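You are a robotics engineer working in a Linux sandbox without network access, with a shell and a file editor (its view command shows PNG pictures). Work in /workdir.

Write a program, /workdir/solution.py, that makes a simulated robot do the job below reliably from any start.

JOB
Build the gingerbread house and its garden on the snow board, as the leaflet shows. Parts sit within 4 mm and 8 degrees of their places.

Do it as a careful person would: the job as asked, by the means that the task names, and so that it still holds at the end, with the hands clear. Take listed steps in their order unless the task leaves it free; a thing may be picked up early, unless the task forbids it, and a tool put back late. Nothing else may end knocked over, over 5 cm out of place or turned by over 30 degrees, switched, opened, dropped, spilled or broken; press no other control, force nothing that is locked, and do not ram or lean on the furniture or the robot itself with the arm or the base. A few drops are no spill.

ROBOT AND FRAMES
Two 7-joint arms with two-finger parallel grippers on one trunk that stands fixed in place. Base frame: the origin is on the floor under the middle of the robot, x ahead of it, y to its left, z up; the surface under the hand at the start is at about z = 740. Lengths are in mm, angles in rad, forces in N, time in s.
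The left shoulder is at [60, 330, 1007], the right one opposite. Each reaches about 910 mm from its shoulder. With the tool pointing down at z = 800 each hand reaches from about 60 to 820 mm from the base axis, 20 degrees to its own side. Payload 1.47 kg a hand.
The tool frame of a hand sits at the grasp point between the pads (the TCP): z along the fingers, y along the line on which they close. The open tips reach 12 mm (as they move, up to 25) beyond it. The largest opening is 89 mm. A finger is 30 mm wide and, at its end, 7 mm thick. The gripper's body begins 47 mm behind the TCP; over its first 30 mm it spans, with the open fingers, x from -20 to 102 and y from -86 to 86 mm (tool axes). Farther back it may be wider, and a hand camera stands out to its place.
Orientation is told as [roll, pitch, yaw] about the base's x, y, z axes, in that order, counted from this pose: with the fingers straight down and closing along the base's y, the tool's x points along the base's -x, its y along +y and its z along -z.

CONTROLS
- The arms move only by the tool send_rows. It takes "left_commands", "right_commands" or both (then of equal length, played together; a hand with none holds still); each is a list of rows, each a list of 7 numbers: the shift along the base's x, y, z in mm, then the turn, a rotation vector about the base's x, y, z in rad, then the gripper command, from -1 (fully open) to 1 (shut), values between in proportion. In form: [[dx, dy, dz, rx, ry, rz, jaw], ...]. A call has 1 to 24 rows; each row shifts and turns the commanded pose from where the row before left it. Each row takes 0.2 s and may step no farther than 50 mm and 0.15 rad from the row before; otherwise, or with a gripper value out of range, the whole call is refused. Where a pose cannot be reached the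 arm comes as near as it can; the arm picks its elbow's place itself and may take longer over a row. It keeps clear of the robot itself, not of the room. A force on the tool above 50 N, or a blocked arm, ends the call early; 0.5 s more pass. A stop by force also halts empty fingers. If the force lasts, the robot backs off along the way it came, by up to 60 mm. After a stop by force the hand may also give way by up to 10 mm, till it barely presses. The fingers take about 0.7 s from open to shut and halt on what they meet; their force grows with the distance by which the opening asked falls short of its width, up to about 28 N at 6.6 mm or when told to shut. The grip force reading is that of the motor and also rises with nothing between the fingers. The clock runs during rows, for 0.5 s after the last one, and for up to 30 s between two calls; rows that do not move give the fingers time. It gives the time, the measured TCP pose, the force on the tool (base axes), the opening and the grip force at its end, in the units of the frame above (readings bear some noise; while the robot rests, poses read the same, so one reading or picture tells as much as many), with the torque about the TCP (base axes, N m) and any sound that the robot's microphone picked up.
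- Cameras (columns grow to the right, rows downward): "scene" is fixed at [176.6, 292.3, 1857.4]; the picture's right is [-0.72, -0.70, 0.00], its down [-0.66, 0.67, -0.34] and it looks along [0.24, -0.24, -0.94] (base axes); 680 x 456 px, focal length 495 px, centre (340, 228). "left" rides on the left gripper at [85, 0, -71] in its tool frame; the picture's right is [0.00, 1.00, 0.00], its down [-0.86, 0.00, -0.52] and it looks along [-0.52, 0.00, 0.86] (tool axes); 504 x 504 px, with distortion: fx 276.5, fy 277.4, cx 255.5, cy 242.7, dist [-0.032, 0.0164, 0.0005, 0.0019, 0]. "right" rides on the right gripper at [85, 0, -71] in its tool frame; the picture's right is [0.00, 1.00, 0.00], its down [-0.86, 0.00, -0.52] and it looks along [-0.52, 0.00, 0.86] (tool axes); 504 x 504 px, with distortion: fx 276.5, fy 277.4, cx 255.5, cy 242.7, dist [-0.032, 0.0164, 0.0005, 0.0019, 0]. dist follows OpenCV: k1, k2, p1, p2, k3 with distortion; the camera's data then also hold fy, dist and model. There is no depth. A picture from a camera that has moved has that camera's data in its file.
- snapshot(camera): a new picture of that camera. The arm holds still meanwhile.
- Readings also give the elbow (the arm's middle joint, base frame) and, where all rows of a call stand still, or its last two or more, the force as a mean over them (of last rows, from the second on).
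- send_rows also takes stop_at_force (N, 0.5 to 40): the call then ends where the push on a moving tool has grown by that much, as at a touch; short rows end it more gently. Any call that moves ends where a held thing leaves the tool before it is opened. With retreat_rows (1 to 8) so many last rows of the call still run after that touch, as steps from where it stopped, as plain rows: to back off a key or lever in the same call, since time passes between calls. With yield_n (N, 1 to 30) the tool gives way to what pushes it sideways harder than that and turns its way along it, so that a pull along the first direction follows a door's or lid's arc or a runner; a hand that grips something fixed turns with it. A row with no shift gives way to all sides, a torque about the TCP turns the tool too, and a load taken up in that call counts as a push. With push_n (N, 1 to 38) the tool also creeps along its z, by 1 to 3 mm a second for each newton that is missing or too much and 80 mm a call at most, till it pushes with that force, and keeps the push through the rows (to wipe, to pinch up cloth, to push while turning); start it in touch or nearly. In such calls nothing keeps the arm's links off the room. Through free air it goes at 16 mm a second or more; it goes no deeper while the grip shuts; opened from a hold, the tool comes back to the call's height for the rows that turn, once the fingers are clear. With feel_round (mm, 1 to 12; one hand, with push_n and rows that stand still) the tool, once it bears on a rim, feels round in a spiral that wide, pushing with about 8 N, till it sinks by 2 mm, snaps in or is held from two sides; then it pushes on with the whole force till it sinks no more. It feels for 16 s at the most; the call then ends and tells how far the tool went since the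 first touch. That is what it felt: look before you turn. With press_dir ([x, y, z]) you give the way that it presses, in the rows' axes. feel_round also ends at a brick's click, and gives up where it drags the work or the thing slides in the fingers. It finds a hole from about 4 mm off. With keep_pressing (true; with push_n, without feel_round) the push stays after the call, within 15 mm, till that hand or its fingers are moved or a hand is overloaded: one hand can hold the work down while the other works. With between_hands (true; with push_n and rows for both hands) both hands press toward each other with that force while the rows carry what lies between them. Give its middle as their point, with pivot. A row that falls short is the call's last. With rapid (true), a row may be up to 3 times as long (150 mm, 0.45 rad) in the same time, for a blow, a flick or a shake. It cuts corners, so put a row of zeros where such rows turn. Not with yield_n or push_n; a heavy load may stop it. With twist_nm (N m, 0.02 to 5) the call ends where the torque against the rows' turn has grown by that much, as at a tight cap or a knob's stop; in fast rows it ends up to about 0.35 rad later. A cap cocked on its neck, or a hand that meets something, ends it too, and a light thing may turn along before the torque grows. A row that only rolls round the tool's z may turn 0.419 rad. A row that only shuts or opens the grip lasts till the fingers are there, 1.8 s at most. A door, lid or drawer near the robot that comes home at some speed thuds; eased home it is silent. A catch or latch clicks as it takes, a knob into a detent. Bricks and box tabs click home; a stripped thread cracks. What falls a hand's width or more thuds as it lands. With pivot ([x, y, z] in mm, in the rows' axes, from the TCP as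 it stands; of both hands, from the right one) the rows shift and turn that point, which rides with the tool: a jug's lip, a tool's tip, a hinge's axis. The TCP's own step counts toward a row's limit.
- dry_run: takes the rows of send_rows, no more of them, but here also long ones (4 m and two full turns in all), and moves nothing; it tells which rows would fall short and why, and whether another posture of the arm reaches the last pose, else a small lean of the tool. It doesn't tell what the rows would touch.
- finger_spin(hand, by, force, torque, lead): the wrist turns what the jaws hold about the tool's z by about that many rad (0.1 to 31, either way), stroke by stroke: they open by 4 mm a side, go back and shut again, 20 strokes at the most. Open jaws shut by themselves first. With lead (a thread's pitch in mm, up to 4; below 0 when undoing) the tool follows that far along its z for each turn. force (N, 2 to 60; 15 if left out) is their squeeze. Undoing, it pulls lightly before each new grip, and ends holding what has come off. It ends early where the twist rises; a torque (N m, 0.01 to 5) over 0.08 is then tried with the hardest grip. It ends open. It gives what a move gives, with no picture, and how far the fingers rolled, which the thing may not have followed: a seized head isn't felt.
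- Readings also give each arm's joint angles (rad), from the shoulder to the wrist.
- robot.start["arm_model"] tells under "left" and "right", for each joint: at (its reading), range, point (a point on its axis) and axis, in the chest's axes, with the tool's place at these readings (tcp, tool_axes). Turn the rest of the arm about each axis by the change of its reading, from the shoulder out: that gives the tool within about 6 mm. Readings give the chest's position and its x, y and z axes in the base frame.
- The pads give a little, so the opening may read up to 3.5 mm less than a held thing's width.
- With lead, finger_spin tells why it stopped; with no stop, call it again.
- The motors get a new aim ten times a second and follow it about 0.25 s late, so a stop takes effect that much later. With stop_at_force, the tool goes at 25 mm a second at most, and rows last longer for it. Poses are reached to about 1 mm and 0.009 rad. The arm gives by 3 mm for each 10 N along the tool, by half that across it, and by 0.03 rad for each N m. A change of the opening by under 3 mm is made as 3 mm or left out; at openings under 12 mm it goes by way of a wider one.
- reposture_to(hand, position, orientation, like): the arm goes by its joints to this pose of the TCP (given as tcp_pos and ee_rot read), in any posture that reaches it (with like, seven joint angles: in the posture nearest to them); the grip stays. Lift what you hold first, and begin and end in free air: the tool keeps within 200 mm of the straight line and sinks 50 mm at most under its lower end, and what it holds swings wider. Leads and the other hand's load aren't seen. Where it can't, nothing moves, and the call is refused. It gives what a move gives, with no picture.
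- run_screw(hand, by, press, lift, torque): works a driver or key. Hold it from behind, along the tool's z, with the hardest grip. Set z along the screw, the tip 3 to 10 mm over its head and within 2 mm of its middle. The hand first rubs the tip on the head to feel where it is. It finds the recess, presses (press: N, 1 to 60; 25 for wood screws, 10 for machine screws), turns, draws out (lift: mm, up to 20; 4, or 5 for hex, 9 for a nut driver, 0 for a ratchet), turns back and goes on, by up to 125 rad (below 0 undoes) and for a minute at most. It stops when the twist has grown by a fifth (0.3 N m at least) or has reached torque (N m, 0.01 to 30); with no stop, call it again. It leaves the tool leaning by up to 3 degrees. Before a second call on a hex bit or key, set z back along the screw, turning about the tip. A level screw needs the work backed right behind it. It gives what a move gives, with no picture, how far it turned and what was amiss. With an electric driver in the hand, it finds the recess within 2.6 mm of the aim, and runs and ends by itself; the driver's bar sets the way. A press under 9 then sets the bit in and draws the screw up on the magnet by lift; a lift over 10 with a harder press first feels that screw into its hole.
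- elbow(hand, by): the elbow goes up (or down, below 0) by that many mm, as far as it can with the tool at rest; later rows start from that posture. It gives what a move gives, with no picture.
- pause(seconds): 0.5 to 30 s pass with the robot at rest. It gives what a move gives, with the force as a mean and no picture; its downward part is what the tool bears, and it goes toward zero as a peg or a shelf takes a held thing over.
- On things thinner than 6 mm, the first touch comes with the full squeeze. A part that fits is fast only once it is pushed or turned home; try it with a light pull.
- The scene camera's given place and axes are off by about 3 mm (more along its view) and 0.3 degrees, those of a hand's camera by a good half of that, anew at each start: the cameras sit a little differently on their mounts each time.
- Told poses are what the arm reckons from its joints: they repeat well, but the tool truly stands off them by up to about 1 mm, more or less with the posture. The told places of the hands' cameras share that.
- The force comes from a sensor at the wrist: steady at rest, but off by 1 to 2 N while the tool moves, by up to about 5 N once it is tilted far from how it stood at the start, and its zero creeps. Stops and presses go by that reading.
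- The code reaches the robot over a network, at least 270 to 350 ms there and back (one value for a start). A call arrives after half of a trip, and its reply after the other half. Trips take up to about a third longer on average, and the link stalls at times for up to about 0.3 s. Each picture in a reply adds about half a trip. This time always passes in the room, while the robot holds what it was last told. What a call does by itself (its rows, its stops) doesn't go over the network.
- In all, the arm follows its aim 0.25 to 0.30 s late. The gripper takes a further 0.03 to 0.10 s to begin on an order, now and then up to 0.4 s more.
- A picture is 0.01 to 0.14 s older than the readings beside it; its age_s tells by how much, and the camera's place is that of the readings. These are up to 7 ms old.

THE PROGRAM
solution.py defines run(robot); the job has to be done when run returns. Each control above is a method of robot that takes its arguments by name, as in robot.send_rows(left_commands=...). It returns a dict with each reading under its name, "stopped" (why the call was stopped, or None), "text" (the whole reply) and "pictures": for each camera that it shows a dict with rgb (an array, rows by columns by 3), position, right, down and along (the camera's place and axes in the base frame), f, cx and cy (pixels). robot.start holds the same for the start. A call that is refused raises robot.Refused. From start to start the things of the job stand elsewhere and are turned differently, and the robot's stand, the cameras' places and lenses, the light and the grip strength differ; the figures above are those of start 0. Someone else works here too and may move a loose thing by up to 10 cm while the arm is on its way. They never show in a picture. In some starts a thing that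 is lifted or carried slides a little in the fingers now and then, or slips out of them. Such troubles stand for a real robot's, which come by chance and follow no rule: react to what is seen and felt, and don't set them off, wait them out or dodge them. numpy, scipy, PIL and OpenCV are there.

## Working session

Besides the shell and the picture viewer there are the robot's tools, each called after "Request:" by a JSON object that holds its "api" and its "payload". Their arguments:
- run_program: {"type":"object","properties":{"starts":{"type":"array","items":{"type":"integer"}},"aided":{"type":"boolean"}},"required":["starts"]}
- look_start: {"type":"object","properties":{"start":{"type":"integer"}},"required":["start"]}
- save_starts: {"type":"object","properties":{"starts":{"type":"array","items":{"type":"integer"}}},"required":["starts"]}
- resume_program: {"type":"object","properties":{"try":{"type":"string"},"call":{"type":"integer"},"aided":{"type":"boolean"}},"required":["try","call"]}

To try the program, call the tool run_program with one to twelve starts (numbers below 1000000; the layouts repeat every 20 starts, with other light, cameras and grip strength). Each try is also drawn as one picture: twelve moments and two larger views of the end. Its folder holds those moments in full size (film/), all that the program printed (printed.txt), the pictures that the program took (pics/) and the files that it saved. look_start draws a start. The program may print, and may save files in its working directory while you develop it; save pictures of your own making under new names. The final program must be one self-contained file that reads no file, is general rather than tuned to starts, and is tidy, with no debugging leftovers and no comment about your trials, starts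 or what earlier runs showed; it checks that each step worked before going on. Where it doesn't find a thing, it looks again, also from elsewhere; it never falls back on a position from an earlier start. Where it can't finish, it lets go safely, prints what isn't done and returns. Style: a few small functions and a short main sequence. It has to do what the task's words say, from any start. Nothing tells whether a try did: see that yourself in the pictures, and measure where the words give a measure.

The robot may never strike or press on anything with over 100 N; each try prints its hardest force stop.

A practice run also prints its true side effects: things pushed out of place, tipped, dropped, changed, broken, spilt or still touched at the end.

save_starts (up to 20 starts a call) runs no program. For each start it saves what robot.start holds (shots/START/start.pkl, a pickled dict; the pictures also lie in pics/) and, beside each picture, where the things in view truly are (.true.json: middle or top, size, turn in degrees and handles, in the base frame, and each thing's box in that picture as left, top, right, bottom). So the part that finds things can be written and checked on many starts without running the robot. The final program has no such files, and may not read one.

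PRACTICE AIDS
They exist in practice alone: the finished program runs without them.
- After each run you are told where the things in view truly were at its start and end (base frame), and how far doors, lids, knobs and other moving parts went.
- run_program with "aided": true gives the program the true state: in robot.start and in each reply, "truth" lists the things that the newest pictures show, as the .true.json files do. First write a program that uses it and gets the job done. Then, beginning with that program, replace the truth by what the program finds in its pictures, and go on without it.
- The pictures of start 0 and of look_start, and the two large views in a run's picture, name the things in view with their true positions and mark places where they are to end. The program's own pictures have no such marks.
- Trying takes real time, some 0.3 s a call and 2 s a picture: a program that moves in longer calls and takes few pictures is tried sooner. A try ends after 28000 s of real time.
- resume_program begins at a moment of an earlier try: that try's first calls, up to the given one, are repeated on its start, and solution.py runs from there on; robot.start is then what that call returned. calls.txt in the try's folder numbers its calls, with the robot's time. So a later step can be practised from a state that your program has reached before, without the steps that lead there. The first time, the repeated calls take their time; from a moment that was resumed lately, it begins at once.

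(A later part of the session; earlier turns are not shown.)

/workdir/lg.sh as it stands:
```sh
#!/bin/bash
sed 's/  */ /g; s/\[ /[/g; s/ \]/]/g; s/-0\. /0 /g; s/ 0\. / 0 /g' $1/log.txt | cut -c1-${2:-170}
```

Request:
{"api": "run_program", "payload": {"starts": [100,101,102,103,106,109,111,114,117,118], "aided": true}}

```text
start 100: the program ran to its end; ended at 1773 s after 1149 calls; force stops 0; side effects: none; picture: runs/015_start100/film.png
truly, at the start (base frame, mm): snow board middle [415.0, 99.0, 750.0], turned -92.0 degrees; gable wall middle [566.0, 405.0, 814.0], turned -92.0 degrees; gable wall middle [604.0, 403.0, 814.0], turned -92.0 degrees; chocolate door panel middle [465.0, -135.0, 777.0], turned -90.0 degrees; lower tree piece middle [424.0, -240.0, 774.0], turned -90.0 degrees; lower tree piece middle [464.0, -240.0, 774.0], turned -90.0 degrees; biscuit fence middle [505.0, -135.0, 769.0], turned -90.0 degrees; biscuit fence middle [545.0, -136.0, 769.0], turned -90.0 degrees; side wall middle [490.0, 407.0, 777.0], turned -92.0 degrees; roof panel middle [347.0, 465.0, 751.0], turned -115.0 degrees; upper tree piece middle [504.0, -240.0, 781.0], turned -90.0 degrees; side wall middle [528.0, 406.0, 777.0], turned -92.0 degrees; roof panel middle [317.0, -147.0, 751.0], turned -86.0 degrees; upper tree piece middle [544.0, -241.0, 781.0], turned -90.0 degrees; red lollipop middle [578.0, -44.0, 748.0], turned -138.0 degrees; yellow lollipop middle [260.0, 78.0, 748.0], turned -23.0 degrees
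truly, at the end (base frame, mm): snow board middle [415.0, 99.0, 750.0], turned -92.0 degrees; gable wall middle [565.0, 408.0, 814.0], turned -93.0 degrees; gable wall middle [672.0, 396.0, 755.0], turned -93.0 degrees; chocolate door panel middle [410.0, 99.0, 763.0], turned 88.0 degrees; lower tree piece middle [398.0, 213.0, 775.0], turned -92.0 degrees; lower tree piece middle [463.0, -240.0, 774.0], turned -91.0 degrees; biscuit fence middle [338.0, 186.0, 770.0], turned 88.0 degrees; biscuit fence middle [538.0, -132.0, 780.0], turned -91.0 degrees; side wall middle [436.0, 23.0, 763.0], turned 177.0 degrees; roof panel middle [441.0, 124.0, 782.0], turned 177.0 degrees; upper tree piece middle [398.0, 214.0, 795.0], turned 178.0 degrees; side wall middle [527.0, 406.0, 777.0], turned -92.0 degrees; roof panel middle [447.0, 56.0, 778.0], turned -7.0 degrees; upper tree piece middle [392.0, -14.0, 794.0], turned 179.0 degrees; red lollipop middle [333.0, -143.0, 748.0], turned -88.0 degrees; yellow lollipop middle [336.0, 74.0, 775.0], turned 31.0 degrees
ed lollipop is not built in: it does not go in
The red lollipop is not built in: it does not go in

start 101: the program ran to its end; ended at 2685 s after 1772 calls; force stops 0; side effects: none; picture: runs/015_start101/film.png
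truly, at the start (base frame, mm): snow board middle [426.0, -66.0, 750.0], turned -84.0 degrees; gable wall middle [579.0, 218.0, 814.0], turned -82.0 degrees; gable wall middle [617.0, 223.0, 814.0], turned -82.0 degrees; chocolate door panel middle [520.0, -290.0, 777.0], turned -90.0 degrees; lower tree piece middle [480.0, -395.0, 774.0], turned -90.0 degrees; lower tree piece middle [520.0, -395.0, 774.0], turned -90.0 degrees; biscuit fence middle [560.0, -290.0, 769.0], turned -90.0 degrees; biscuit fence middle [600.0, -290.0, 769.0], turned -90.0 degrees; side wall middle [504.0, 207.0, 777.0], turned -82.0 degrees; roof panel middle [371.0, 254.0, 751.0], turned 174.0 degrees; upper tree piece middle [560.0, -395.0, 781.0], turned -90.0 degrees; side wall middle [541.0, 212.0, 777.0], turned -82.0 degrees; roof panel middle [374.0, -452.0, 751.0], turned 106.0 degrees; upper tree piece middle [600.0, -395.0, 781.0], turned -90.0 degrees; red lollipop middle [694.0, -195.0, 748.0], turned -12.0 degrees; yellow lollipop middle [692.0, -373.0, 748.0], turned 13.0 degrees
truly, at the end (base frame, mm): snow board middle [426.0, -66.0, 750.0], turned -84.0 degrees; gable wall middle [495.0, -58.0, 816.0], turned -84.0 degrees; gable wall middle [407.0, -64.0, 828.0], turned -87.0 degrees; chocolate door panel middle [547.0, -287.0, 761.0], turned -90.0 degrees; lower tree piece middle [448.0, -389.0, 758.0], turned -85.0 degrees; lower tree piece middle [497.0, -395.0, 767.0], turned -83.0 degrees; biscuit fence middle [337.0, 10.0, 770.0], turned -84.0 degrees; biscuit fence middle [631.0, -287.0, 755.0], turned -90.0 degrees; side wall middle [479.0, 203.0, 758.0], turned -82.0 degrees; roof panel middle [370.0, 259.0, 752.0], turned 177.0 degrees; upper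 tree piece middle [397.0, 45.0, 794.0], turned 4.0 degrees; side wall middle [549.0, 222.0, 790.0], turned -86.0 degrees; roof panel middle [384.0, -424.0, 751.0], turned 95.0 degrees; upper tree piece middle [418.0, -179.0, 794.0], turned 4.0 degrees; red lollipop middle [344.0, -46.0, 776.0], turned -5.0 degrees; yellow lollipop middle [355.0, -106.0, 768.0], turned 63.0 degrees
built in: it does not go in
The fence is not built in: no grip reaches both its place and its goal

start 102: the program ran to its end; ended at 1263 s after 802 calls; force stops 0; side effects: none; picture: runs/015_start102/film.png
truly, at the start (base frame, mm): snow board middle [407.0, 52.0, 750.0], turned -92.0 degrees; gable wall middle [503.0, 313.0, 814.0], turned -105.0 degrees; gable wall middle [540.0, 302.0, 814.0], turned -105.0 degrees; chocolate door panel middle [511.0, -200.0, 777.0], turned -99.0 degrees; lower tree piece middle [456.0, -298.0, 774.0], turned -99.0 degrees; lower tree piece middle [496.0, -304.0, 774.0], turned -99.0 degrees; biscuit fence middle [551.0, -206.0, 769.0], turned -99.0 degrees; biscuit fence middle [591.0, -212.0, 769.0], turned -99.0 degrees; side wall middle [430.0, 333.0, 777.0], turned -105.0 degrees; roof panel middle [284.0, 317.0, 751.0], turned -83.0 degrees; upper tree piece middle [535.0, -310.0, 781.0], turned -99.0 degrees; side wall middle [467.0, 323.0, 777.0], turned -105.0 degrees; roof panel middle [331.0, -214.0, 751.0], turned -101.0 degrees; upper tree piece middle [575.0, -316.0, 781.0], turned -99.0 degrees; red lollipop middle [249.0, 37.0, 748.0], turned -88.0 degrees; yellow lollipop middle [595.0, -28.0, 748.0], turned -70.0 degrees
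truly, at the end (base frame, mm): snow board middle [407.0, 52.0, 750.0], turned -92.0 degrees; gable wall middle [477.0, 50.0, 815.0], turned 88.0 degrees; gable wall middle [387.0, 53.0, 815.0], turned 88.0 degrees; chocolate door panel middle [374.0, 54.0, 778.0], turned 88.0 degrees; lower tree piece middle [391.0, 166.0, 775.0], turned -93.0 degrees; lower tree piece middle [383.0, -60.0, 775.0], turned 88.0 degrees; biscuit fence middle [330.0, 139.0, 770.0], turned 88.0 degrees; biscuit fence middle [600.0, -209.0, 761.0], turned -99.0 degrees; side wall middle [431.0, 9.0, 790.0], turned 178.0 degrees; roof panel middle [432.0, 95.0, 856.0], turned 178.0 degrees; upper tree piece middle [390.0, 167.0, 795.0], turned 177.0 degrees; side wall middle [433.0, 95.0, 790.0], turned 178.0 degrees; roof panel middle [431.0, 8.0, 856.0], turned -2.0 degrees; upper tree piece middle [384.0, -61.0, 795.0], turned 178.0 degrees; red lollipop middle [266.0, 316.0, 748.0], turned 92.0 degrees; yellow lollipop middle [323.0, -286.0, 748.0], turned -92.0 degrees
 and 0 degrees
The yellow lollipop is not built in: the left arm fell short by 14 mm and 0 degrees

start 103: the program ran to its end; ended at 1823 s after 1164 calls; force stops 0; side effects: none; picture: runs/015_start103/film.png
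truly, at the start (base frame, mm): snow board middle [506.0, -10.0, 750.0], turned -83.0 degrees; gable wall middle [659.0, 292.0, 814.0], turned -127.0 degrees; gable wall middle [690.0, 269.0, 814.0], turned -127.0 degrees; chocolate door panel middle [570.0, -240.0, 777.0], turned -90.0 degrees; lower tree piece middle [530.0, -345.0, 774.0], turned -90.0 degrees; lower tree piece middle [570.0, -345.0, 774.0], turned -90.0 degrees; biscuit fence middle [610.0, -240.0, 769.0], turned -90.0 degrees; biscuit fence middle [650.0, -240.0, 769.0], turned -90.0 degrees; side wall middle [599.0, 338.0, 777.0], turned -127.0 degrees; roof panel middle [434.0, 263.0, 751.0], turned -85.0 degrees; upper tree piece middle [610.0, -345.0, 781.0], turned -90.0 degrees; side wall middle [629.0, 315.0, 777.0], turned -127.0 degrees; roof panel middle [437.0, -293.0, 751.0], turned 83.0 degrees; upper tree piece middle [650.0, -345.0, 781.0], turned -90.0 degrees; red lollipop middle [334.0, -165.0, 748.0], turned -97.0 degrees; yellow lollipop middle [728.0, -259.0, 748.0], turned -22.0 degrees
truly, at the end (base frame, mm): snow board middle [506.0, -10.0, 750.0], turned -83.0 degrees; gable wall middle [575.0, -1.0, 815.0], turned 97.0 degrees; gable wall middle [486.0, -12.0, 815.0], turned 97.0 degrees; chocolate door panel middle [572.0, -240.0, 761.0], turned -93.0 degrees; lower tree piece middle [471.0, 100.0, 775.0], turned 98.0 degrees; lower tree piece middle [537.0, -333.0, 761.0], turned -84.0 degrees; biscuit fence middle [415.0, 64.0, 770.0], turned 97.0 degrees; biscuit fence middle [437.0, -104.0, 770.0], turned 97.0 degrees; side wall middle [536.0, -49.0, 790.0], turned -173.0 degrees; roof panel middle [526.0, 37.0, 856.0], turned -173.0 degrees; upper tree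 piece middle [472.0, 101.0, 795.0], turned 8.0 degrees; side wall middle [525.0, 36.0, 790.0], turned -173.0 degrees; roof panel middle [537.0, -50.0, 856.0], turned 7.0 degrees; upper tree piece middle [502.0, -124.0, 794.0], turned 8.0 degrees; red lollipop middle [423.0, 5.0, 776.0], turned 131.0 degrees; yellow lollipop middle [432.0, -47.0, 775.0], turned 38.0 degrees
he fence is not built in: it does not go in
The yellow lollipop is not built in: it does not go in

start 106: the program ran to its end; ended at 1233 s after 842 calls; force stops 0; side effects: none; picture: runs/015_start106/film.png
truly, at the start (base frame, mm): snow board middle [510.0, -64.0, 750.0], turned 82.0 degrees; gable wall middle [628.0, 214.0, 814.0], turned -85.0 degrees; gable wall middle [666.0, 217.0, 814.0], turned -85.0 degrees; chocolate door panel middle [564.0, -327.0, 777.0], turned -80.0 degrees; lower tree piece middle [544.0, -437.0, 774.0], turned -80.0 degrees; lower tree piece middle [583.0, -430.0, 774.0], turned -80.0 degrees; biscuit fence middle [604.0, -320.0, 769.0], turned -80.0 degrees; biscuit fence middle [643.0, -312.0, 769.0], turned -80.0 degrees; side wall middle [552.0, 208.0, 777.0], turned -85.0 degrees; roof panel middle [430.0, 187.0, 751.0], turned -166.0 degrees; upper tree piece middle [622.0, -423.0, 781.0], turned -80.0 degrees; side wall middle [590.0, 211.0, 777.0], turned -85.0 degrees; roof panel middle [406.0, -315.0, 751.0], turned -90.0 degrees; upper tree piece middle [662.0, -416.0, 781.0], turned -80.0 degrees; red lollipop middle [399.0, -455.0, 748.0], turned 44.0 degrees; yellow lollipop middle [646.0, -491.0, 755.0], turned -5.0 degrees
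truly, at the end (base frame, mm): snow board middle [511.0, -64.0, 750.0], turned 82.0 degrees; gable wall middle [442.0, -54.0, 815.0], turned -98.0 degrees; gable wall middle [531.0, -66.0, 815.0], turned -98.0 degrees; lower tree piece middle [543.0, -439.0, 780.0], turned -78.0 degrees; lower tree piece middle [582.0, -431.0, 780.0], turned -79.0 degrees; biscuit fence middle [579.0, -158.0, 770.0], turned -98.0 degrees; biscuit fence middle [602.0, 10.0, 770.0], turned -98.0 degrees; roof panel middle [493.0, -17.0, 856.0], turned 172.0 degrees; upper tree piece middle [517.0, -178.0, 794.0], turned -8.0 degrees; side wall middle [481.0, -102.0, 790.0], turned -8.0 degrees; roof panel middle [481.0, -103.0, 856.0], turned -8.0 degrees; upper tree piece middle [550.0, 47.0, 794.0], turned -8.0 degrees; red lollipop middle [585.0, -103.0, 776.0], turned 176.0 degrees; yellow lollipop middle [595.0, -51.0, 768.0], turned -131.0 degrees; candy stick middle [486.0, -60.0, 891.0], turned 82.0 degrees
ree is not built in: it met something on the way down
The fence is not built in: it does not go in

start 109: the program ran to its end; ended at 1010 s after 623 calls; force stops 0; side effects: none; picture: runs/015_start109/film.png
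truly, at the start (base frame, mm): snow board middle [525.0, -2.0, 750.0], turned -73.0 degrees; gable wall middle [710.0, 296.0, 814.0], turned -71.0 degrees; gable wall middle [745.0, 308.0, 814.0], turned -71.0 degrees; chocolate door panel middle [620.0, -240.0, 777.0], turned -90.0 degrees; lower tree piece middle [580.0, -345.0, 774.0], turned -90.0 degrees; lower tree piece middle [620.0, -345.0, 774.0], turned -90.0 degrees; biscuit fence middle [660.0, -240.0, 769.0], turned -90.0 degrees; biscuit fence middle [700.0, -240.0, 769.0], turned -90.0 degrees; side wall middle [638.0, 271.0, 777.0], turned -71.0 degrees; roof panel middle [477.0, 329.0, 751.0], turned 162.0 degrees; upper tree piece middle [660.0, -345.0, 781.0], turned -90.0 degrees; side wall middle [674.0, 283.0, 777.0], turned -71.0 degrees; roof panel middle [454.0, -305.0, 751.0], turned 142.0 degrees; upper tree piece middle [700.0, -345.0, 781.0], turned -90.0 degrees; red lollipop middle [635.0, -452.0, 748.0], turned 67.0 degrees; yellow lollipop middle [746.0, -105.0, 748.0], turned 134.0 degrees
truly, at the end (base frame, mm): snow board middle [524.0, -3.0, 750.0], turned -73.0 degrees; gable wall middle [728.0, 301.0, 820.0], turned -71.0 degrees; gable wall middle [751.0, 310.0, 814.0], turned -71.0 degrees; chocolate door panel middle [491.0, -13.0, 778.0], turned -73.0 degrees; lower tree piece middle [473.0, 99.0, 775.0], turned 107.0 degrees; lower tree piece middle [633.0, -343.0, 776.0], turned -90.0 degrees; biscuit fence middle [423.0, 56.0, 770.0], turned 107.0 degrees; biscuit fence middle [471.0, -107.0, 770.0], turned 107.0 degrees; side wall middle [559.0, -39.0, 790.0], turned 18.0 degrees; roof panel middle [548.0, 24.0, 796.0], turned -166.0 degrees; upper tree piece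 middle [659.0, -346.0, 781.0], turned -91.0 degrees; side wall middle [673.0, 283.0, 777.0], turned -71.0 degrees; roof panel middle [555.0, -22.0, 831.0], turned 17.0 degrees; upper tree piece middle [515.0, -127.0, 794.0], turned 16.0 degrees; red lollipop middle [440.0, 0.0, 776.0], turned 138.0 degrees; yellow lollipop middle [457.0, -51.0, 776.0], turned 81.0 degrees
; the commanded pose is now the measured one
The upper tree is not built in: the fingers missed it

start 111: the program ran to its end; ended at 1881 s after 1233 calls; force stops 0; side effects: gh yellow is still touched; picture: runs/015_start111/film.png
truly, at the start (base frame, mm): snow board middle [377.0, 68.0, 750.0], turned 179.0 degrees; gable wall middle [615.0, 310.0, 814.0], turned -102.0 degrees; gable wall middle [653.0, 302.0, 814.0], turned -102.0 degrees; chocolate door panel middle [456.0, -204.0, 777.0], turned -90.0 degrees; lower tree piece middle [416.0, -309.0, 774.0], turned -90.0 degrees; lower tree piece middle [456.0, -309.0, 774.0], turned -90.0 degrees; biscuit fence middle [496.0, -204.0, 769.0], turned -90.0 degrees; biscuit fence middle [536.0, -205.0, 769.0], turned -90.0 degrees; side wall middle [541.0, 326.0, 777.0], turned -102.0 degrees; roof panel middle [406.0, 300.0, 751.0], turned 77.0 degrees; upper tree piece middle [496.0, -309.0, 781.0], turned -90.0 degrees; side wall middle [578.0, 318.0, 777.0], turned -102.0 degrees; roof panel middle [322.0, -140.0, 751.0], turned -89.0 degrees; upper tree piece middle [536.0, -310.0, 781.0], turned -90.0 degrees; red lollipop middle [512.0, -89.0, 748.0], turned -41.0 degrees; yellow lollipop middle [630.0, -232.0, 748.0], turned -33.0 degrees
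truly, at the end (base frame, mm): snow board middle [377.0, 68.0, 750.0], turned 179.0 degrees; gable wall middle [631.0, 307.0, 814.0], turned -102.0 degrees; gable wall middle [668.0, 299.0, 814.0], turned -102.0 degrees; chocolate door panel middle [420.0, -203.0, 761.0], turned -94.0 degrees; lower tree piece middle [395.0, -305.0, 774.0], turned -96.0 degrees; lower tree piece middle [436.0, -307.0, 780.0], turned -98.0 degrees; biscuit fence middle [464.0, 146.0, 770.0], turned -1.0 degrees; biscuit fence middle [294.0, 149.0, 770.0], turned -2.0 degrees; side wall middle [302.0, 44.0, 763.0], turned 89.0 degrees; roof panel middle [336.0, 42.0, 787.0], turned -91.0 degrees; upper tree piece middle [490.0, 87.0, 794.0], turned -92.0 degrees; side wall middle [588.0, 315.0, 777.0], turned -102.0 degrees; roof panel middle [396.0, 43.0, 771.0], turned 89.0 degrees; upper tree piece middle [264.0, 92.0, 794.0], turned -92.0 degrees; red lollipop middle [396.0, 192.0, 748.0], turned -94.0 degrees; yellow lollipop middle [111.0, -136.0, 748.0], turned 65.0 degrees
is now the measured one
The yellow lollipop is not built in: the yellow lollipop is not to be seen

start 114: the program ran to its end; ended at 1399 s after 929 calls; force stops 0; side effects: none; picture: runs/015_start114/film.png
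truly, at the start (base frame, mm): snow board middle [516.0, 88.0, 750.0], turned -87.0 degrees; gable wall middle [648.0, 376.0, 814.0], turned -104.0 degrees; gable wall middle [685.0, 367.0, 814.0], turned -104.0 degrees; chocolate door panel middle [519.0, -156.0, 777.0], turned -85.0 degrees; lower tree piece middle [488.0, -264.0, 774.0], turned -85.0 degrees; lower tree piece middle [528.0, -261.0, 774.0], turned -85.0 degrees; biscuit fence middle [559.0, -153.0, 769.0], turned -85.0 degrees; biscuit fence middle [599.0, -150.0, 769.0], turned -85.0 degrees; side wall middle [574.0, 394.0, 777.0], turned -104.0 degrees; roof panel middle [432.0, 348.0, 751.0], turned -163.0 degrees; upper tree piece middle [567.0, -258.0, 781.0], turned -85.0 degrees; side wall middle [611.0, 385.0, 777.0], turned -104.0 degrees; roof panel middle [371.0, -215.0, 751.0], turned -104.0 degrees; upper tree piece middle [607.0, -254.0, 781.0], turned -85.0 degrees; red lollipop middle [695.0, -185.0, 748.0], turned 85.0 degrees; yellow lollipop middle [670.0, -57.0, 748.0], turned 153.0 degrees
truly, at the end (base frame, mm): snow board middle [520.0, 88.0, 750.0], turned -87.0 degrees; gable wall middle [589.0, 91.0, 816.0], turned 93.0 degrees; gable wall middle [500.0, 88.0, 816.0], turned 93.0 degrees; chocolate door panel middle [545.0, -155.0, 761.0], turned -85.0 degrees; lower tree piece middle [494.0, 201.0, 775.0], turned -87.0 degrees; lower tree piece middle [527.0, -263.0, 774.0], turned -85.0 degrees; biscuit fence middle [435.0, 168.0, 770.0], turned 92.0 degrees; biscuit fence middle [444.0, -1.0, 770.0], turned 93.0 degrees; side wall middle [547.0, 47.0, 791.0], turned -177.0 degrees; roof panel middle [543.0, 133.0, 856.0], turned -178.0 degrees; upper tree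 piece middle [495.0, 201.0, 795.0], turned -178.0 degrees; side wall middle [543.0, 133.0, 791.0], turned -177.0 degrees; roof panel middle [548.0, 46.0, 856.0], turned 2.0 degrees; upper tree piece middle [505.0, -26.0, 794.0], turned -176.0 degrees; red lollipop middle [440.0, 112.0, 775.0], turned 127.0 degrees; yellow lollipop middle [442.0, 59.0, 776.0], turned 51.0 degrees
he lower tree is not built in: it does not go in
The lower tree is not built in: it does not go in

start 117: the program ran to its end; ended at 1794 s after 1218 calls; force stops 0; side effects: none; picture: runs/015_start117/film.png
truly, at the start (base frame, mm): snow board middle [464.0, 63.0, 750.0], turned 95.0 degrees; gable wall middle [708.0, 307.0, 814.0], turned -98.0 degrees; gable wall middle [746.0, 302.0, 814.0], turned -98.0 degrees; chocolate door panel middle [585.0, -181.0, 777.0], turned -80.0 degrees; lower tree piece middle [564.0, -291.0, 774.0], turned -80.0 degrees; lower tree piece middle [603.0, -284.0, 774.0], turned -80.0 degrees; biscuit fence middle [624.0, -174.0, 769.0], turned -80.0 degrees; biscuit fence middle [664.0, -167.0, 769.0], turned -80.0 degrees; side wall middle [633.0, 317.0, 777.0], turned -98.0 degrees; roof panel middle [496.0, 419.0, 751.0], turned 58.0 degrees; upper tree piece middle [643.0, -277.0, 781.0], turned -80.0 degrees; side wall middle [671.0, 312.0, 777.0], turned -98.0 degrees; roof panel middle [418.0, -262.0, 751.0], turned -179.0 degrees; upper tree piece middle [682.0, -270.0, 781.0], turned -80.0 degrees; red lollipop middle [748.0, -271.0, 748.0], turned 173.0 degrees; yellow lollipop middle [346.0, -160.0, 748.0], turned 144.0 degrees
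truly, at the end (base frame, mm): snow board middle [465.0, 64.0, 750.0], turned 95.0 degrees; gable wall middle [727.0, 305.0, 820.0], turned -98.0 degrees; gable wall middle [752.0, 301.0, 814.0], turned -98.0 degrees; chocolate door panel middle [499.0, 67.0, 778.0], turned 95.0 degrees; lower tree piece middle [494.0, -47.0, 775.0], turned -85.0 degrees; lower tree piece middle [607.0, -279.0, 780.0], turned -81.0 degrees; biscuit fence middle [551.0, -15.0, 770.0], turned -85.0 degrees; biscuit fence middle [537.0, 156.0, 770.0], turned 95.0 degrees; side wall middle [443.0, 104.0, 790.0], turned -177.0 degrees; roof panel middle [445.0, 77.0, 830.0], turned -166.0 degrees; upper tree piece middle [494.0, -47.0, 795.0], turned 2.0 degrees; side wall middle [670.0, 312.0, 777.0], turned -98.0 degrees; roof panel middle [432.0, 42.0, 795.0], turned 7.0 degrees; upper tree piece middle [477.0, 180.0, 794.0], turned 3.0 degrees; red lollipop middle [546.0, 45.0, 775.0], turned -52.0 degrees; yellow lollipop middle [540.0, 99.0, 776.0], turned -23.0 degrees
lollipop is not built in: it does not go in
The yellow lollipop is not built in: it does not go in

start 118: the program ran to its end; ended at 1257 s after 745 calls; force stops 0; side effects: none; picture: runs/015_start118/film.png
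truly, at the start (base frame, mm): snow board middle [555.0, 96.0, 750.0], turned -99.0 degrees; gable wall middle [688.0, 363.0, 814.0], turned -92.0 degrees; gable wall middle [726.0, 362.0, 814.0], turned -92.0 degrees; chocolate door panel middle [620.0, -140.0, 777.0], turned -90.0 degrees; lower tree piece middle [580.0, -245.0, 774.0], turned -90.0 degrees; lower tree piece middle [620.0, -245.0, 774.0], turned -90.0 degrees; biscuit fence middle [660.0, -140.0, 769.0], turned -90.0 degrees; biscuit fence middle [700.0, -140.0, 769.0], turned -90.0 degrees; side wall middle [612.0, 365.0, 777.0], turned -92.0 degrees; roof panel middle [475.0, 407.0, 751.0], turned -75.0 degrees; upper tree piece middle [660.0, -245.0, 781.0], turned -90.0 degrees; side wall middle [650.0, 364.0, 777.0], turned -92.0 degrees; roof panel middle [469.0, -189.0, 751.0], turned 96.0 degrees; upper tree piece middle [700.0, -245.0, 781.0], turned -90.0 degrees; red lollipop middle [749.0, -54.0, 748.0], turned 108.0 degrees; yellow lollipop middle [769.0, -150.0, 748.0], turned -162.0 degrees
truly, at the end (base frame, mm): snow board middle [555.0, 96.0, 750.0], turned -99.0 degrees; gable wall middle [625.0, 85.0, 815.0], turned 81.0 degrees; gable wall middle [536.0, 99.0, 815.0], turned 81.0 degrees; chocolate door panel middle [625.0, -140.0, 761.0], turned -90.0 degrees; lower tree piece middle [553.0, 211.0, 775.0], turned -99.0 degrees; lower tree piece middle [518.0, -13.0, 775.0], turned 81.0 degrees; biscuit fence middle [489.0, 192.0, 770.0], turned 81.0 degrees; biscuit fence middle [463.0, 24.0, 770.0], turned -99.0 degrees; side wall middle [574.0, 49.0, 790.0], turned 171.0 degrees; roof panel middle [588.0, 134.0, 856.0], turned 171.0 degrees; upper tree piece middle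 [553.0, 211.0, 795.0], turned 171.0 degrees; side wall middle [587.0, 134.0, 790.0], turned 171.0 degrees; roof panel middle [573.0, 49.0, 856.0], turned -9.0 degrees; upper tree piece middle [519.0, -13.0, 795.0], turned 172.0 degrees; red lollipop middle [482.0, 133.0, 776.0], turned 115.0 degrees; yellow lollipop middle [474.0, 82.0, 775.0], turned 145.0 degrees
ng(part.pose) + 90) % 180 - 90:.0f} tilt {t['tilt']}/{np.degrees(np.arccos(part.pose[2, 2])):.0f}"
```

```bash
cd /workdir; for s in 100 101 102 103 106 109 111 114 117 118; do echo "#### $s"; grep -E "==|FAIL|STOP|TEXT" runs/015_start$s/log.txt | sed 's/\[(.*//; s/  */ /g' | awk '/==/{name=$0; next} {if(name!=""){print name; name=""} print}' | cut -c1-130 | grep -v "FAIL insert" | awk '{$1="";print}' | tr '\n' '|' | sed 's/ c[0-9]* / /g' | cut -c1-1500; echo; done
```

```text
#### 100
 17.8 p2] == back gable| 237.4 p39] FAIL it does not go in| 241.6 p39] == back gable| 256.5 p40] STOP send_rows stopped in row 4 (left hand): the held thing left the tool; the commanded pose is now the measure| 256.5 p40] FAIL stopped in row 4 (left hand): the held thing left the tool; the commanded pose is now the measured one| 260.6 p40] == front gable| 382.4 p60] FAIL it met something on the way down| 386.3 p60] == front gable| 468.9 p67] FAIL the front gable is not to be seen| 516.3 p71] == left wall| 516.3 p71] FAIL no grip reaches both its place and its goal| 522.4 p71] == left wall| 522.4 p71] FAIL no grip reaches both its place and its goal| 522.4 p71] == door| 574.0 p76] STOP send_rows stopped in row 1 (right hand): the held thing left the tool; the commanded pose is now the measur| 578.0 p76] FAIL stopped in row 1 (right hand): the held thing left the tool; the commanded pose is now the measured one| 583.1 p76] == door|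 607.9 p77] FAIL the fingers missed it| 612.9 p77] == roof panel| 638.5 p78] STOP send_rows stopped in row 1 (left hand): the held thing left the tool; the commanded pose is now the measure| 663.9 p81] == roof panel| 680.6 p82] STOP send_rows stopped in row 1 (left hand): the held thing left the tool; the commanded pose is now the measure| 705.0 p84] TEXT ['heard: thud']| 707.9 p85] == candy stick| 744.2 p88] TEXT ['heard: thud']| 795.1 p93] == lower tree| 852.8 p97] FAIL it met something on the way down| 857.9 p97] == lower tree| 910.8 p101] FAIL it 

#### 101
 173.4 p24] == right wall| 294.6 p44] FAIL it met something on the way down| 303.2 p44] == right wall| 365.6 p51] FAIL the right wall is not to be seen| 365.6 p51] == left wall| 518.2 p71] FAIL it met something on the way down| 527.0 p71] == left wall| 682.4 p90] FAIL it does not go in| 687.3 p90] == door| 876.8 p127] FAIL it does not go in| 887.0 p127] == door| p155] FAIL it does not stay in place| p155] == roof panel| p156] STOP send_rows stopped in row 1 (right hand): the held thing left the tool; the commanded pose is now the measu| p156] STOP send_rows stopped in row 11 (right hand): the held thing left the tool; the commanded pose is now the meas| p156] TEXT ['heard: thud']| p156] FAIL stopped in row 11 (right hand): the held thing left the tool; the commanded pose is now the measured one| p156] == roof panel| p163] FAIL the roof panel is not to be seen| p163] == roof panel| p165] FAIL it met something on the way down| p165] == roof panel| p166] STOP send_rows stopped in row 1 (right hand): the held thing left the tool; the commanded pose is now the measu| p167] FAIL it met something on the way down| p167] == candy stick| p169] FAIL it met something on the way down| p169] == candy stick| p171] FAIL it met something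 on the way down| p171] == lower tree| p174] FAIL it met something on the way down| p174] == lower tree| p176] FAIL it met something on the way down| p176] == lower tree| p213] FAIL it does not go in| p213] == lower tree| p241] FAIL it does not stay in place| 

#### 102
 346.9 p43] == roof panel| 379.8 p44] FAIL the fingers missed it| 463.6 p51] == roof panel| 480.8 p52] STOP send_rows stopped in row 1 (left hand): the held thing left the tool; the commanded pose is now the measure| 767.4 p82] == fence| 898.9 p103] FAIL it does not go in| 903.9 p103] == fence| p140] FAIL it does not go in| p140] == red lollipop| p141] TEXT ['right hand out of reach, approached as far as the arm can: row 4 (row 4: the arm would meet the other ar| p141] FAIL the right arm fell short by 70 mm and 0 degrees| p141] == red lollipop| p141] TEXT ['right hand out of reach, approached as far as the arm can: row 4 (row 4: the arm would meet the other ar| p141] FAIL the right arm fell short by 69 mm and 0 degrees| p141] == yellow lollipop| p142] TEXT ['left hand out of reach, approached as far as the arm can: row 5 (row 5: the arm would meet the other arm| p142] FAIL the left arm fell short by 14 mm and 0 degrees| p142] == yellow lollipop| p142] TEXT ['left hand out of reach, approached as far as the arm can: row 5 (row 5: the arm would meet the other arm| p142] FAIL the left arm fell short by 14 mm and 0 degrees|

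#### 103
 219.1 p22] == door| 414.8 p59] FAIL it does not go in| 425.4 p59] == door| 537.2 p67] FAIL it does not stay in place| 722.5 p83] == lower tree| 918.1 p120] FAIL it does not go in| 927.3 p120] == lower tree| p127] FAIL the lower tree is not to be seen| p135] == fence| p157] FAIL it does not go in| p161] == fence| p182] FAIL it does not go in| p190] == yellow lollipop| p209] FAIL it does not go in|

#### 106
 290.2 p31] == roof panel| 312.3 p32] STOP send_rows stopped in row 1 (left hand): the held thing left the tool; the commanded pose is now the measure| 312.3 p32] FAIL stopped in row 1 (left hand): the held thing left the tool; the commanded pose is now the measured one| 442.4 p44] == lower tree| 475.5 p47] FAIL it met something on the way down| 484.1 p47] == lower tree| 518.7 p49] FAIL it met something on the way down| 523.5 p49] == lower tree| 711.4 p85] FAIL it does not go in| 716.3 p85] == lower tree| 824.4 p105] FAIL it met something on the way down| 906.5 p113] == fence| p134] FAIL it does not go in|

#### 109
 18.4 p2] == back gable| 60.8 p5] FAIL it met something on the way down| 65.3 p5] == back gable| 84.4 p6] FAIL the fingers missed it| 89.5 p6] == front gable| 97.0 p7] FAIL the fingers met something on the way down| 101.8 p7] == front gable| 109.0 p8] FAIL the fingers met something on the way down| 154.2 p12] == left wall| 154.2 p12] FAIL no grip reaches both its place and its goal| 159.9 p12] == left wall| 159.9 p12] FAIL no grip reaches both its place and its goal| 250.1 p24] == roof panel| 272.8 p25] STOP send_rows stopped in row 1 (right hand): the held thing left the tool; the commanded pose is now the measur| 385.8 p36] == lower tree| 574.5 p73] FAIL it does not go in| 583.4 p73] == lower tree| 633.3 p75] FAIL it met something on the way down|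 638.2 p75] == upper tree| 653.6 p76] FAIL the fingers met something on the way down| 658.5 p76] == upper tree| 668.1 p77] FAIL the fingers met something on the way down| 673.0 p77] == upper tree| 693.6 p78] STOP send_rows stopped in row 24 (right hand): the held thing left the tool; the commanded pose is now the measu| 693.6 p78] TEXT ['heard: thud']| 697.6 p78] FAIL stopped in row 24 (right hand): the held thing left the tool; the commanded pose is now the measured one| 697.6 p78] == upper tree| 713.8 p79] FAIL the fingers missed it|

#### 111
 17.7 p2] == back gable| 227.6 p39] FAIL it does not go in| 231.4 p39] == back gable| 307.8 p46] FAIL the back gable is not to be seen| 307.8 p46] == front gable| 327.4 p47] FAIL the fingers met something on the way down| 332.3 p47] == front gable| 340.0 p48] FAIL the fingers met something on the way down| 385.7 p52] == left wall| 401.5 p53] FAIL the fingers met something on the way down| 406.5 p53] == left wall| 415.1 p54] FAIL the fingers met something on the way down| 420.1 p54] == door| 615.7 p91] FAIL it does not go in| 624.6 p91] == door| 943.0 p119] FAIL it does not stay in place| 943.0 p119] == roof panel| 983.5 p122] TEXT ['heard: thud']| p127] == candy stick| p130] TEXT ['heard: thud']| p131] == lower tree| p153] FAIL it does not go in| p153] == lower tree| p159] FAIL it met something on the way down| p159] == lower tree| p179] FAIL it does not go in| p179] == lower tree| p181] FAIL it met something on the way down| p219] == yellow lollipop| p226] STOP send_rows stopped in row 6 (right hand): the held thing left the tool; the commanded pose is now the meas| p226] TEXT ['heard: thud, thud']| p226] FAIL stopped in row 6 (right hand): the held thing left the tool; the commanded pose is now the measured one| p226] == yellow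 lollipop| p233] FAIL the yellow lollipop is not to be seen|

#### 114
 229.7 p26] == door| 422.1 p63] FAIL it does not go in| 430.6 p63] == door| 556.5 p75] FAIL it does not stay in place| 556.5 p75] == roof panel| 582.5 p76] STOP send_rows stopped in row 1 (right hand): the held thing left the tool; the commanded pose is now the measur| 750.4 p96] == lower tree| 877.3 p117] FAIL it does not go in| 882.1 p117] == lower tree| p138] FAIL it does not go in|

#### 117
 19.1 p2] == back gable| 235.6 p39] FAIL it does not go in| 240.2 p39] == back gable| 257.9 p40] FAIL the fingers missed it| 262.9 p40] == front gable| 276.0 p41] FAIL the fingers met something on the way down| 281.0 p41] == front gable| 288.5 p42] FAIL the fingers met something on the way down| 337.2 p46] == left wall| 337.2 p46] FAIL no grip reaches both its place and its goal| 343.1 p46] == left wall| 343.1 p46] FAIL no grip reaches both its place and its goal| 394.8 p52] == roof panel| 399.7 p52] TEXT ['left hand out of reach, approached as far as the arm can: row 4 (row 4: the arm is stretched; short by 8.| 399.7 p52] FAIL the left arm fell short by 9 mm and 0 degrees| 528.7 p64] == lower tree| 705.8 p95] FAIL it does not go in| 752.8 p101] == lower tree| 919.0 p126] FAIL it does not go in| 924.1 p126] == lower tree| p151] FAIL it does not go in| p179] == red lollipop| p199] FAIL it does not go in| p206] == yellow lollipop| p225] FAIL it does not go in|

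#### 118
 91.4 p9] == front gable| 254.5 p32] FAIL it does not go in| 420.8 p49] == door| 604.0 p78] FAIL it does not go in| 609.9 p78] == door| 629.1 p79] FAIL the fingers missed it| 730.4 p87] == candy stick| 730.4 p87] FAIL no grip reaches both its place and its goal| 736.2 p87] == candy stick| 736.2 p87] FAIL no grip reaches both its place and its goal|
```

```bash
cd /workdir && ./lg.sh runs/015_start100 150 | grep -v "find" | head -70
```

```text
[17.8 c12 p2] == back gable
[17.8 c12 p2] plan back gable: left cost 0.10 grip [0. 0 128.98 0 0. 0.] goal [0. 68. -12. 0 0. 180.]
[41.5 c18 p3] fit wall rack d [-2.23 -0.66 -0.09 -0.16 -0.07 -1.04] share 0.79 n 784 
[41.5 c18 p3] fit back gable d [0.35 -0.14 0.05 -0.1 0.06 -0.04] share 0.75 n 360 true: [-0.1 1.4 -0.] yaw 0 tilt 0/0
[50.0 c23 p3] grip 0.8 width 6.0 force 24.7
[61.3 c28 p4] fit snow board d [-1.17 1.13 0.69 0.18 -0.01 0.02] share 0.97 n 729 
[61.3 c28 p4] hand back gable d [0.04 0.1 0 0.03 -0.01 -0.69] sq -0.012 share 0.92 n 185 pinch 24.5 true: [-0.5 0.8 0.3] yaw -0 tilt 0/0
[61.3 c28 p4] wide back gable d [2.51 -0.18 -0.28 -0.13 -0.3 -0.69] share 0.95
[65.0 c31 p5] fit snow board d [-0.02 -0.11 0.37 -0.06 0.05 0.01] share 0.97 n 626 
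[65.0 c31 p5] hand back gable d [0.02 0.37 0 0.17 0 -0.7] sq -0.003 share 0.85 n 193 pinch 24.6 true: [0. 0.1 0.3] yaw 0 tilt 0/0
[65.0 c31 p5] wide back gable d [-0.72 0.11 -1.08 0 1.06 -0.87] share 0.93
[68.7 c33 p5] aside (0, 0) at [-0.27 -1.91 12.05 -0.32 -0.08 0.3] F [-0.5, 0.4, 1.7]
[69.9 c35 p6] fit snow board d [0.07 -0.06 -0.49 0.01 0.02 -0.03] share 0.96 n 627 
[69.9 c35 p6] hand back gable d [0.01 0.48 0 0.22 0 -0.71] sq -0.001 share 0.70 n 196 pinch 24.5 true: [-0.5 0.1 -0.9] yaw 0 tilt 0/0
[69.9 c35 p6] wide back gable d [1.77 0.09 -1.15 0 0.28 -0.89] share 0.87
[73.2 c37 p6] aside (0, 0.7) at [0.36 0.42 12.34 -0.14 -0.06 0.27] F [-0.3, 0.1, 0.8]
[74.3 c39 p7] fit snow board d [-0.26 0.08 0.25 -0.02 -0.03 0.02] share 0.97 n 623 
[74.3 c39 p7] hand back gable d [0.02 0.18 0 0.07 -0.01 -0.7] sq -0.010 share 0.93 n 183 pinch 24.3 true: [-0.6 0.8 -0.4] yaw 0 tilt 0/0
[74.3 c39 p7] wide back gable d [3.96 0.06 -0.35 0.01 -1.69 -0.66] share 0.91
[78.0 c41 p7] aside (0, -0.7) at [-0.25 -0.67 12. 0.14 0.09 0.26] F [-0.5, 0.2, 1.2]
[79.2 c43 p8] fit snow board d [-0.03 -0.29 -0.14 -0.01 0.01 0.01] share 0.97 n 612 
[79.2 c43 p8] hand back gable d [-0.02 0.55 0 0.26 0.01 -0.77] sq 0.005 share 0.85 n 185 pinch 25.0 true: [-0.1 0.4 -0.2] yaw 0 tilt 0/1
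[79.2 c43 p8] wide back gable d [-6. 2.03 1.73 1. 4.43 -0.19] share 0.79
[82.8 c45 p8] aside (1.1, 0) at [1.75 -0.44 12.26 -0.08 -0.12 0.18] F [-0.2, -0.1, 0.3]
[83.9 c47 p9] fit snow board d [0.07 0.17 0.21 -0.01 0.01 -0.01] share 0.97 n 623 
[83.9 c47 p9] hand back gable d [0.02 0.12 0 0.04 -0.01 -0.62] sq -0.008 share 0.87 n 187 pinch 24.9 true: [-0.5 -0.3 1.1] yaw 0 tilt 0/0
[83.9 c47 p9] wide back gable d [0.81 -0.01 1.07 -0.05 0.48 -0.6] share 0.97
[87.6 c49 p9] aside (-1.1, 0) at [-1.74 0.06 11.66 0.04 0.1 0.34] F [-0.5, 0.1, 1.5]
[88.7 c51 p10] fit snow board d [0.32 -0.06 -0.29 -0.01 0 -0.01] share 0.96 n 616 
[88.7 c51 p10] hand back gable d [-0.02 0.39 0 0.18 0.01 -0.63] sq 0.004 share 0.92 n 193 pinch 24.3 true: [-0.8 0.2 0.3] yaw 0 tilt 1/1
[88.7 c51 p10] wide back gable d [-5.48 1.83 1.32 0.91 4. -0.07] share 0.79
[92.5 c53 p10] aside (1.1, 0.7) at [1.26 -0.12 11.66 -0.17 -0.11 0.33] F [-0.3, -0.4, 1.0]
[93.6 c55 p11] fit snow board d [-0.29 0.14 0.16 0.03 0 -0.] share 0.97 n 627 
[93.6 c55 p11] hand back gable d [0.02 0.18 0 0.07 -0.01 -0.6] sq -0.006 share 0.91 n 184 pinch 24.0 true: [-0.5 0.1 0.2] yaw 0 tilt 0/0
[93.6 c55 p11] wide back gable d [1.54 -0.18 0.05 -0.13 -0.33 -0.71] share 0.97
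[97.6 c57 p11] aside (1.1, -0.7) at [0.6 -0.81 9.27 0.08 0.16 -0.15] F [-0.3, -0.6, 0.5]
[99.0 c59 p12] fit snow board d [-0.12 -0.03 -0.02 -0.01 -0.04 0.02] share 0.97 n 611 
[99.0 c59 p12] hand back gable d [-0.01 0.97 0 0.48 0.01 -1.04] sq 0.012 share 0.74 n 196 pinch 24.5 true: [-0.1 0.1 0.7] yaw -0 tilt 1/1
[99.0 c59 p12] wide back gable d [-7.21 2.54 -0.15 1.24 3.09 -0.55] share 0.72
[102.8 c61 p12] aside (-1.1, 0.7) at [-1.15 1.07 11.81 0.07 -0.03 -0.09] F [-0.5, 0.1, 1.4]
[103.9 c63 p13] fit snow board d [0.09 0.05 -0.18 0.01 0.03 -0.] share 0.97 n 622 
[103.9 c63 p13] hand back gable d [0. 0.52 0 0.24 0 -0.62] sq -0.009 share 0.96 n 193 pinch 24.7 true: [-0.7 0.1 -0.3] yaw -0 tilt 1/1
[103.9 c63 p13] wide back gable d [-0.37 0.7 -0.89 0.31 1.12 -0.42] share 0.93
[107.5 c65 p13] aside (-1.1, -0.7) at [-1.32 -1.76 12.18 -0.21 0.11 0.16] F [-0.5, 0.4, 0.9]
[108.6 c67 p14] fit snow board d [0.08 0.07 0.34 -0.01 -0.03 0.] share 0.97 n 623 
[108.6 c67 p14] hand back gable d [0.02 -0.02 0 -0.03 -0.01 -0.52] sq -0.006 share 0.88 n 185 pinch 24.9 true: [-0.1 0 1.2] yaw -0 tilt 1/0
[108.6 c67 p14] wide back gable d [1.25 -0.09 0.34 -0.08 0.08 -0.46] share 0.94
[112.3 c69 p14] aside (0, 1.4) at [-0.37 1.14 11.46 -0.03 0.18 0.03] F [-0.4, -0.2, 0.0]
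[113.3 c71 p15] fit snow board d [0. 0.03 -0.26 0.02 0.05 -0.01] share 0.97 n 626 
[113.3 c71 p15] hand back gable d [0.02 -0.18 0 -0.11 -0.01 -0.37] sq -0.003 share 0.93 n 180 pinch 24.6 true: [-0.3 -0.2 1.] yaw 0 tilt 1/0
[113.3 c71 p15] wide back gable d [1.28 -0.18 1.68 -0.12 -0.04 -0.33] share 0.98
[117.2 c73 p15] aside (0, -1.4) at [-1.06 -1.76 11.5 0.02 0.23 0.18] F [-0.3, 0.0, 0.1]
[118.4 c75 p16] fit snow board d [-0.02 -0.06 0.1 -0.01 -0.03 -0.] share 0.97 n 618 
[118.4 c75 p16] hand back gable d [0.01 0.46 0 0.22 0 -0.55] sq -0.005 share 0.91 n 177 pinch 24.6 true: [-0.3 -0.2 0.5] yaw 0 tilt 1/0
[118.4 c75 p16] wide back gable d [0.4 0.55 -0.16 0.24 0.83 -0.41] share 0.95
[122.1 c77 p16] aside (1.1, 1.4) at [1.74 0.53 11.32 -0.19 -0.02 0.01] F [-0.2, -0.1, 0.0]
[123.2 c79 p17] fit snow board d [-0.07 0 -0.06 0.02 0.02 -0.01] share 0.97 n 634 
[123.2 c79 p17] hand back gable d [0.03 0.52 0 0.24 -0.01 -0.83] sq -0.013 share 0.84 n 184 pinch 24.4 true: [-0.1 0.2 0.9] yaw 0 tilt 0/0
[123.2 c79 p17] wide back gable d [3.23 0.14 0.2 0.04 -0.1 -0.79] share 0.83
[126.7 c81 p17] aside (1.1, -1.4) at [0.91 -1.98 11.75 -0.03 -0.24 0.08] F [-0.3, -0.1, 0.2]
[127.8 c83 p18] fit snow board d [0.08 -0.31 0.14 -0.01 0.01 0.01] share 0.97 n 609 
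[127.8 c83 p18] hand back gable d [0.01 0.54 0 0.26 0 -0.94] sq 0.000 share 0.45 n 230 pinch 25.4 true: [-0.3 0.2 0.7] yaw -0 tilt 0/1
[127.8 c83 p18] wide back gable d [-14.95 3.54 -1.13 1.64 6.35 -1.16] share 0.56
[131.7 c85 p18] aside (-1.1, 1.4) at [-1.09 1.27 11.03 0 0.01 0.15] F [-0.3, -0.2, 0.2]
[132.8 c87 p19] fit snow board d [0.17 0.26 -0.18 0.02 -0.01 0.01] share 0.96 n 629 
[132.8 c87 p19] hand back gable d [0.03 0.59 0 0.27 -0.01 -0.73] sq 0.001 share 0.82 n 196 pinch 24.2 true: [-0.8 0.4 0.7] yaw -0 tilt 0/0
[132.8 c87 p19] wide back gable d [1.85 -0.2 -0.53 -0.12 -1.04 -1.09] share 0.91
[136.7 c89 p19] aside (-1.1, -1.4) at [-1.58 -3.34 10.78 -0.39 0.21 0.1] F [-0.4, 0.1, 1.7]
[137.8 c91 p20] fit snow board d [0 -0.08 -0.06 -0.01 -0.01 -0.01] share 0.97 n 623 
[137.8 c91 p20] hand back gable d [-0.02 0.91 0 0.44 0.01 -0.45] sq 0.003 share 0.94 n 196 pinch 25.0 true: [-0.9 0.3 1.6] yaw 0 tilt 0/0
```

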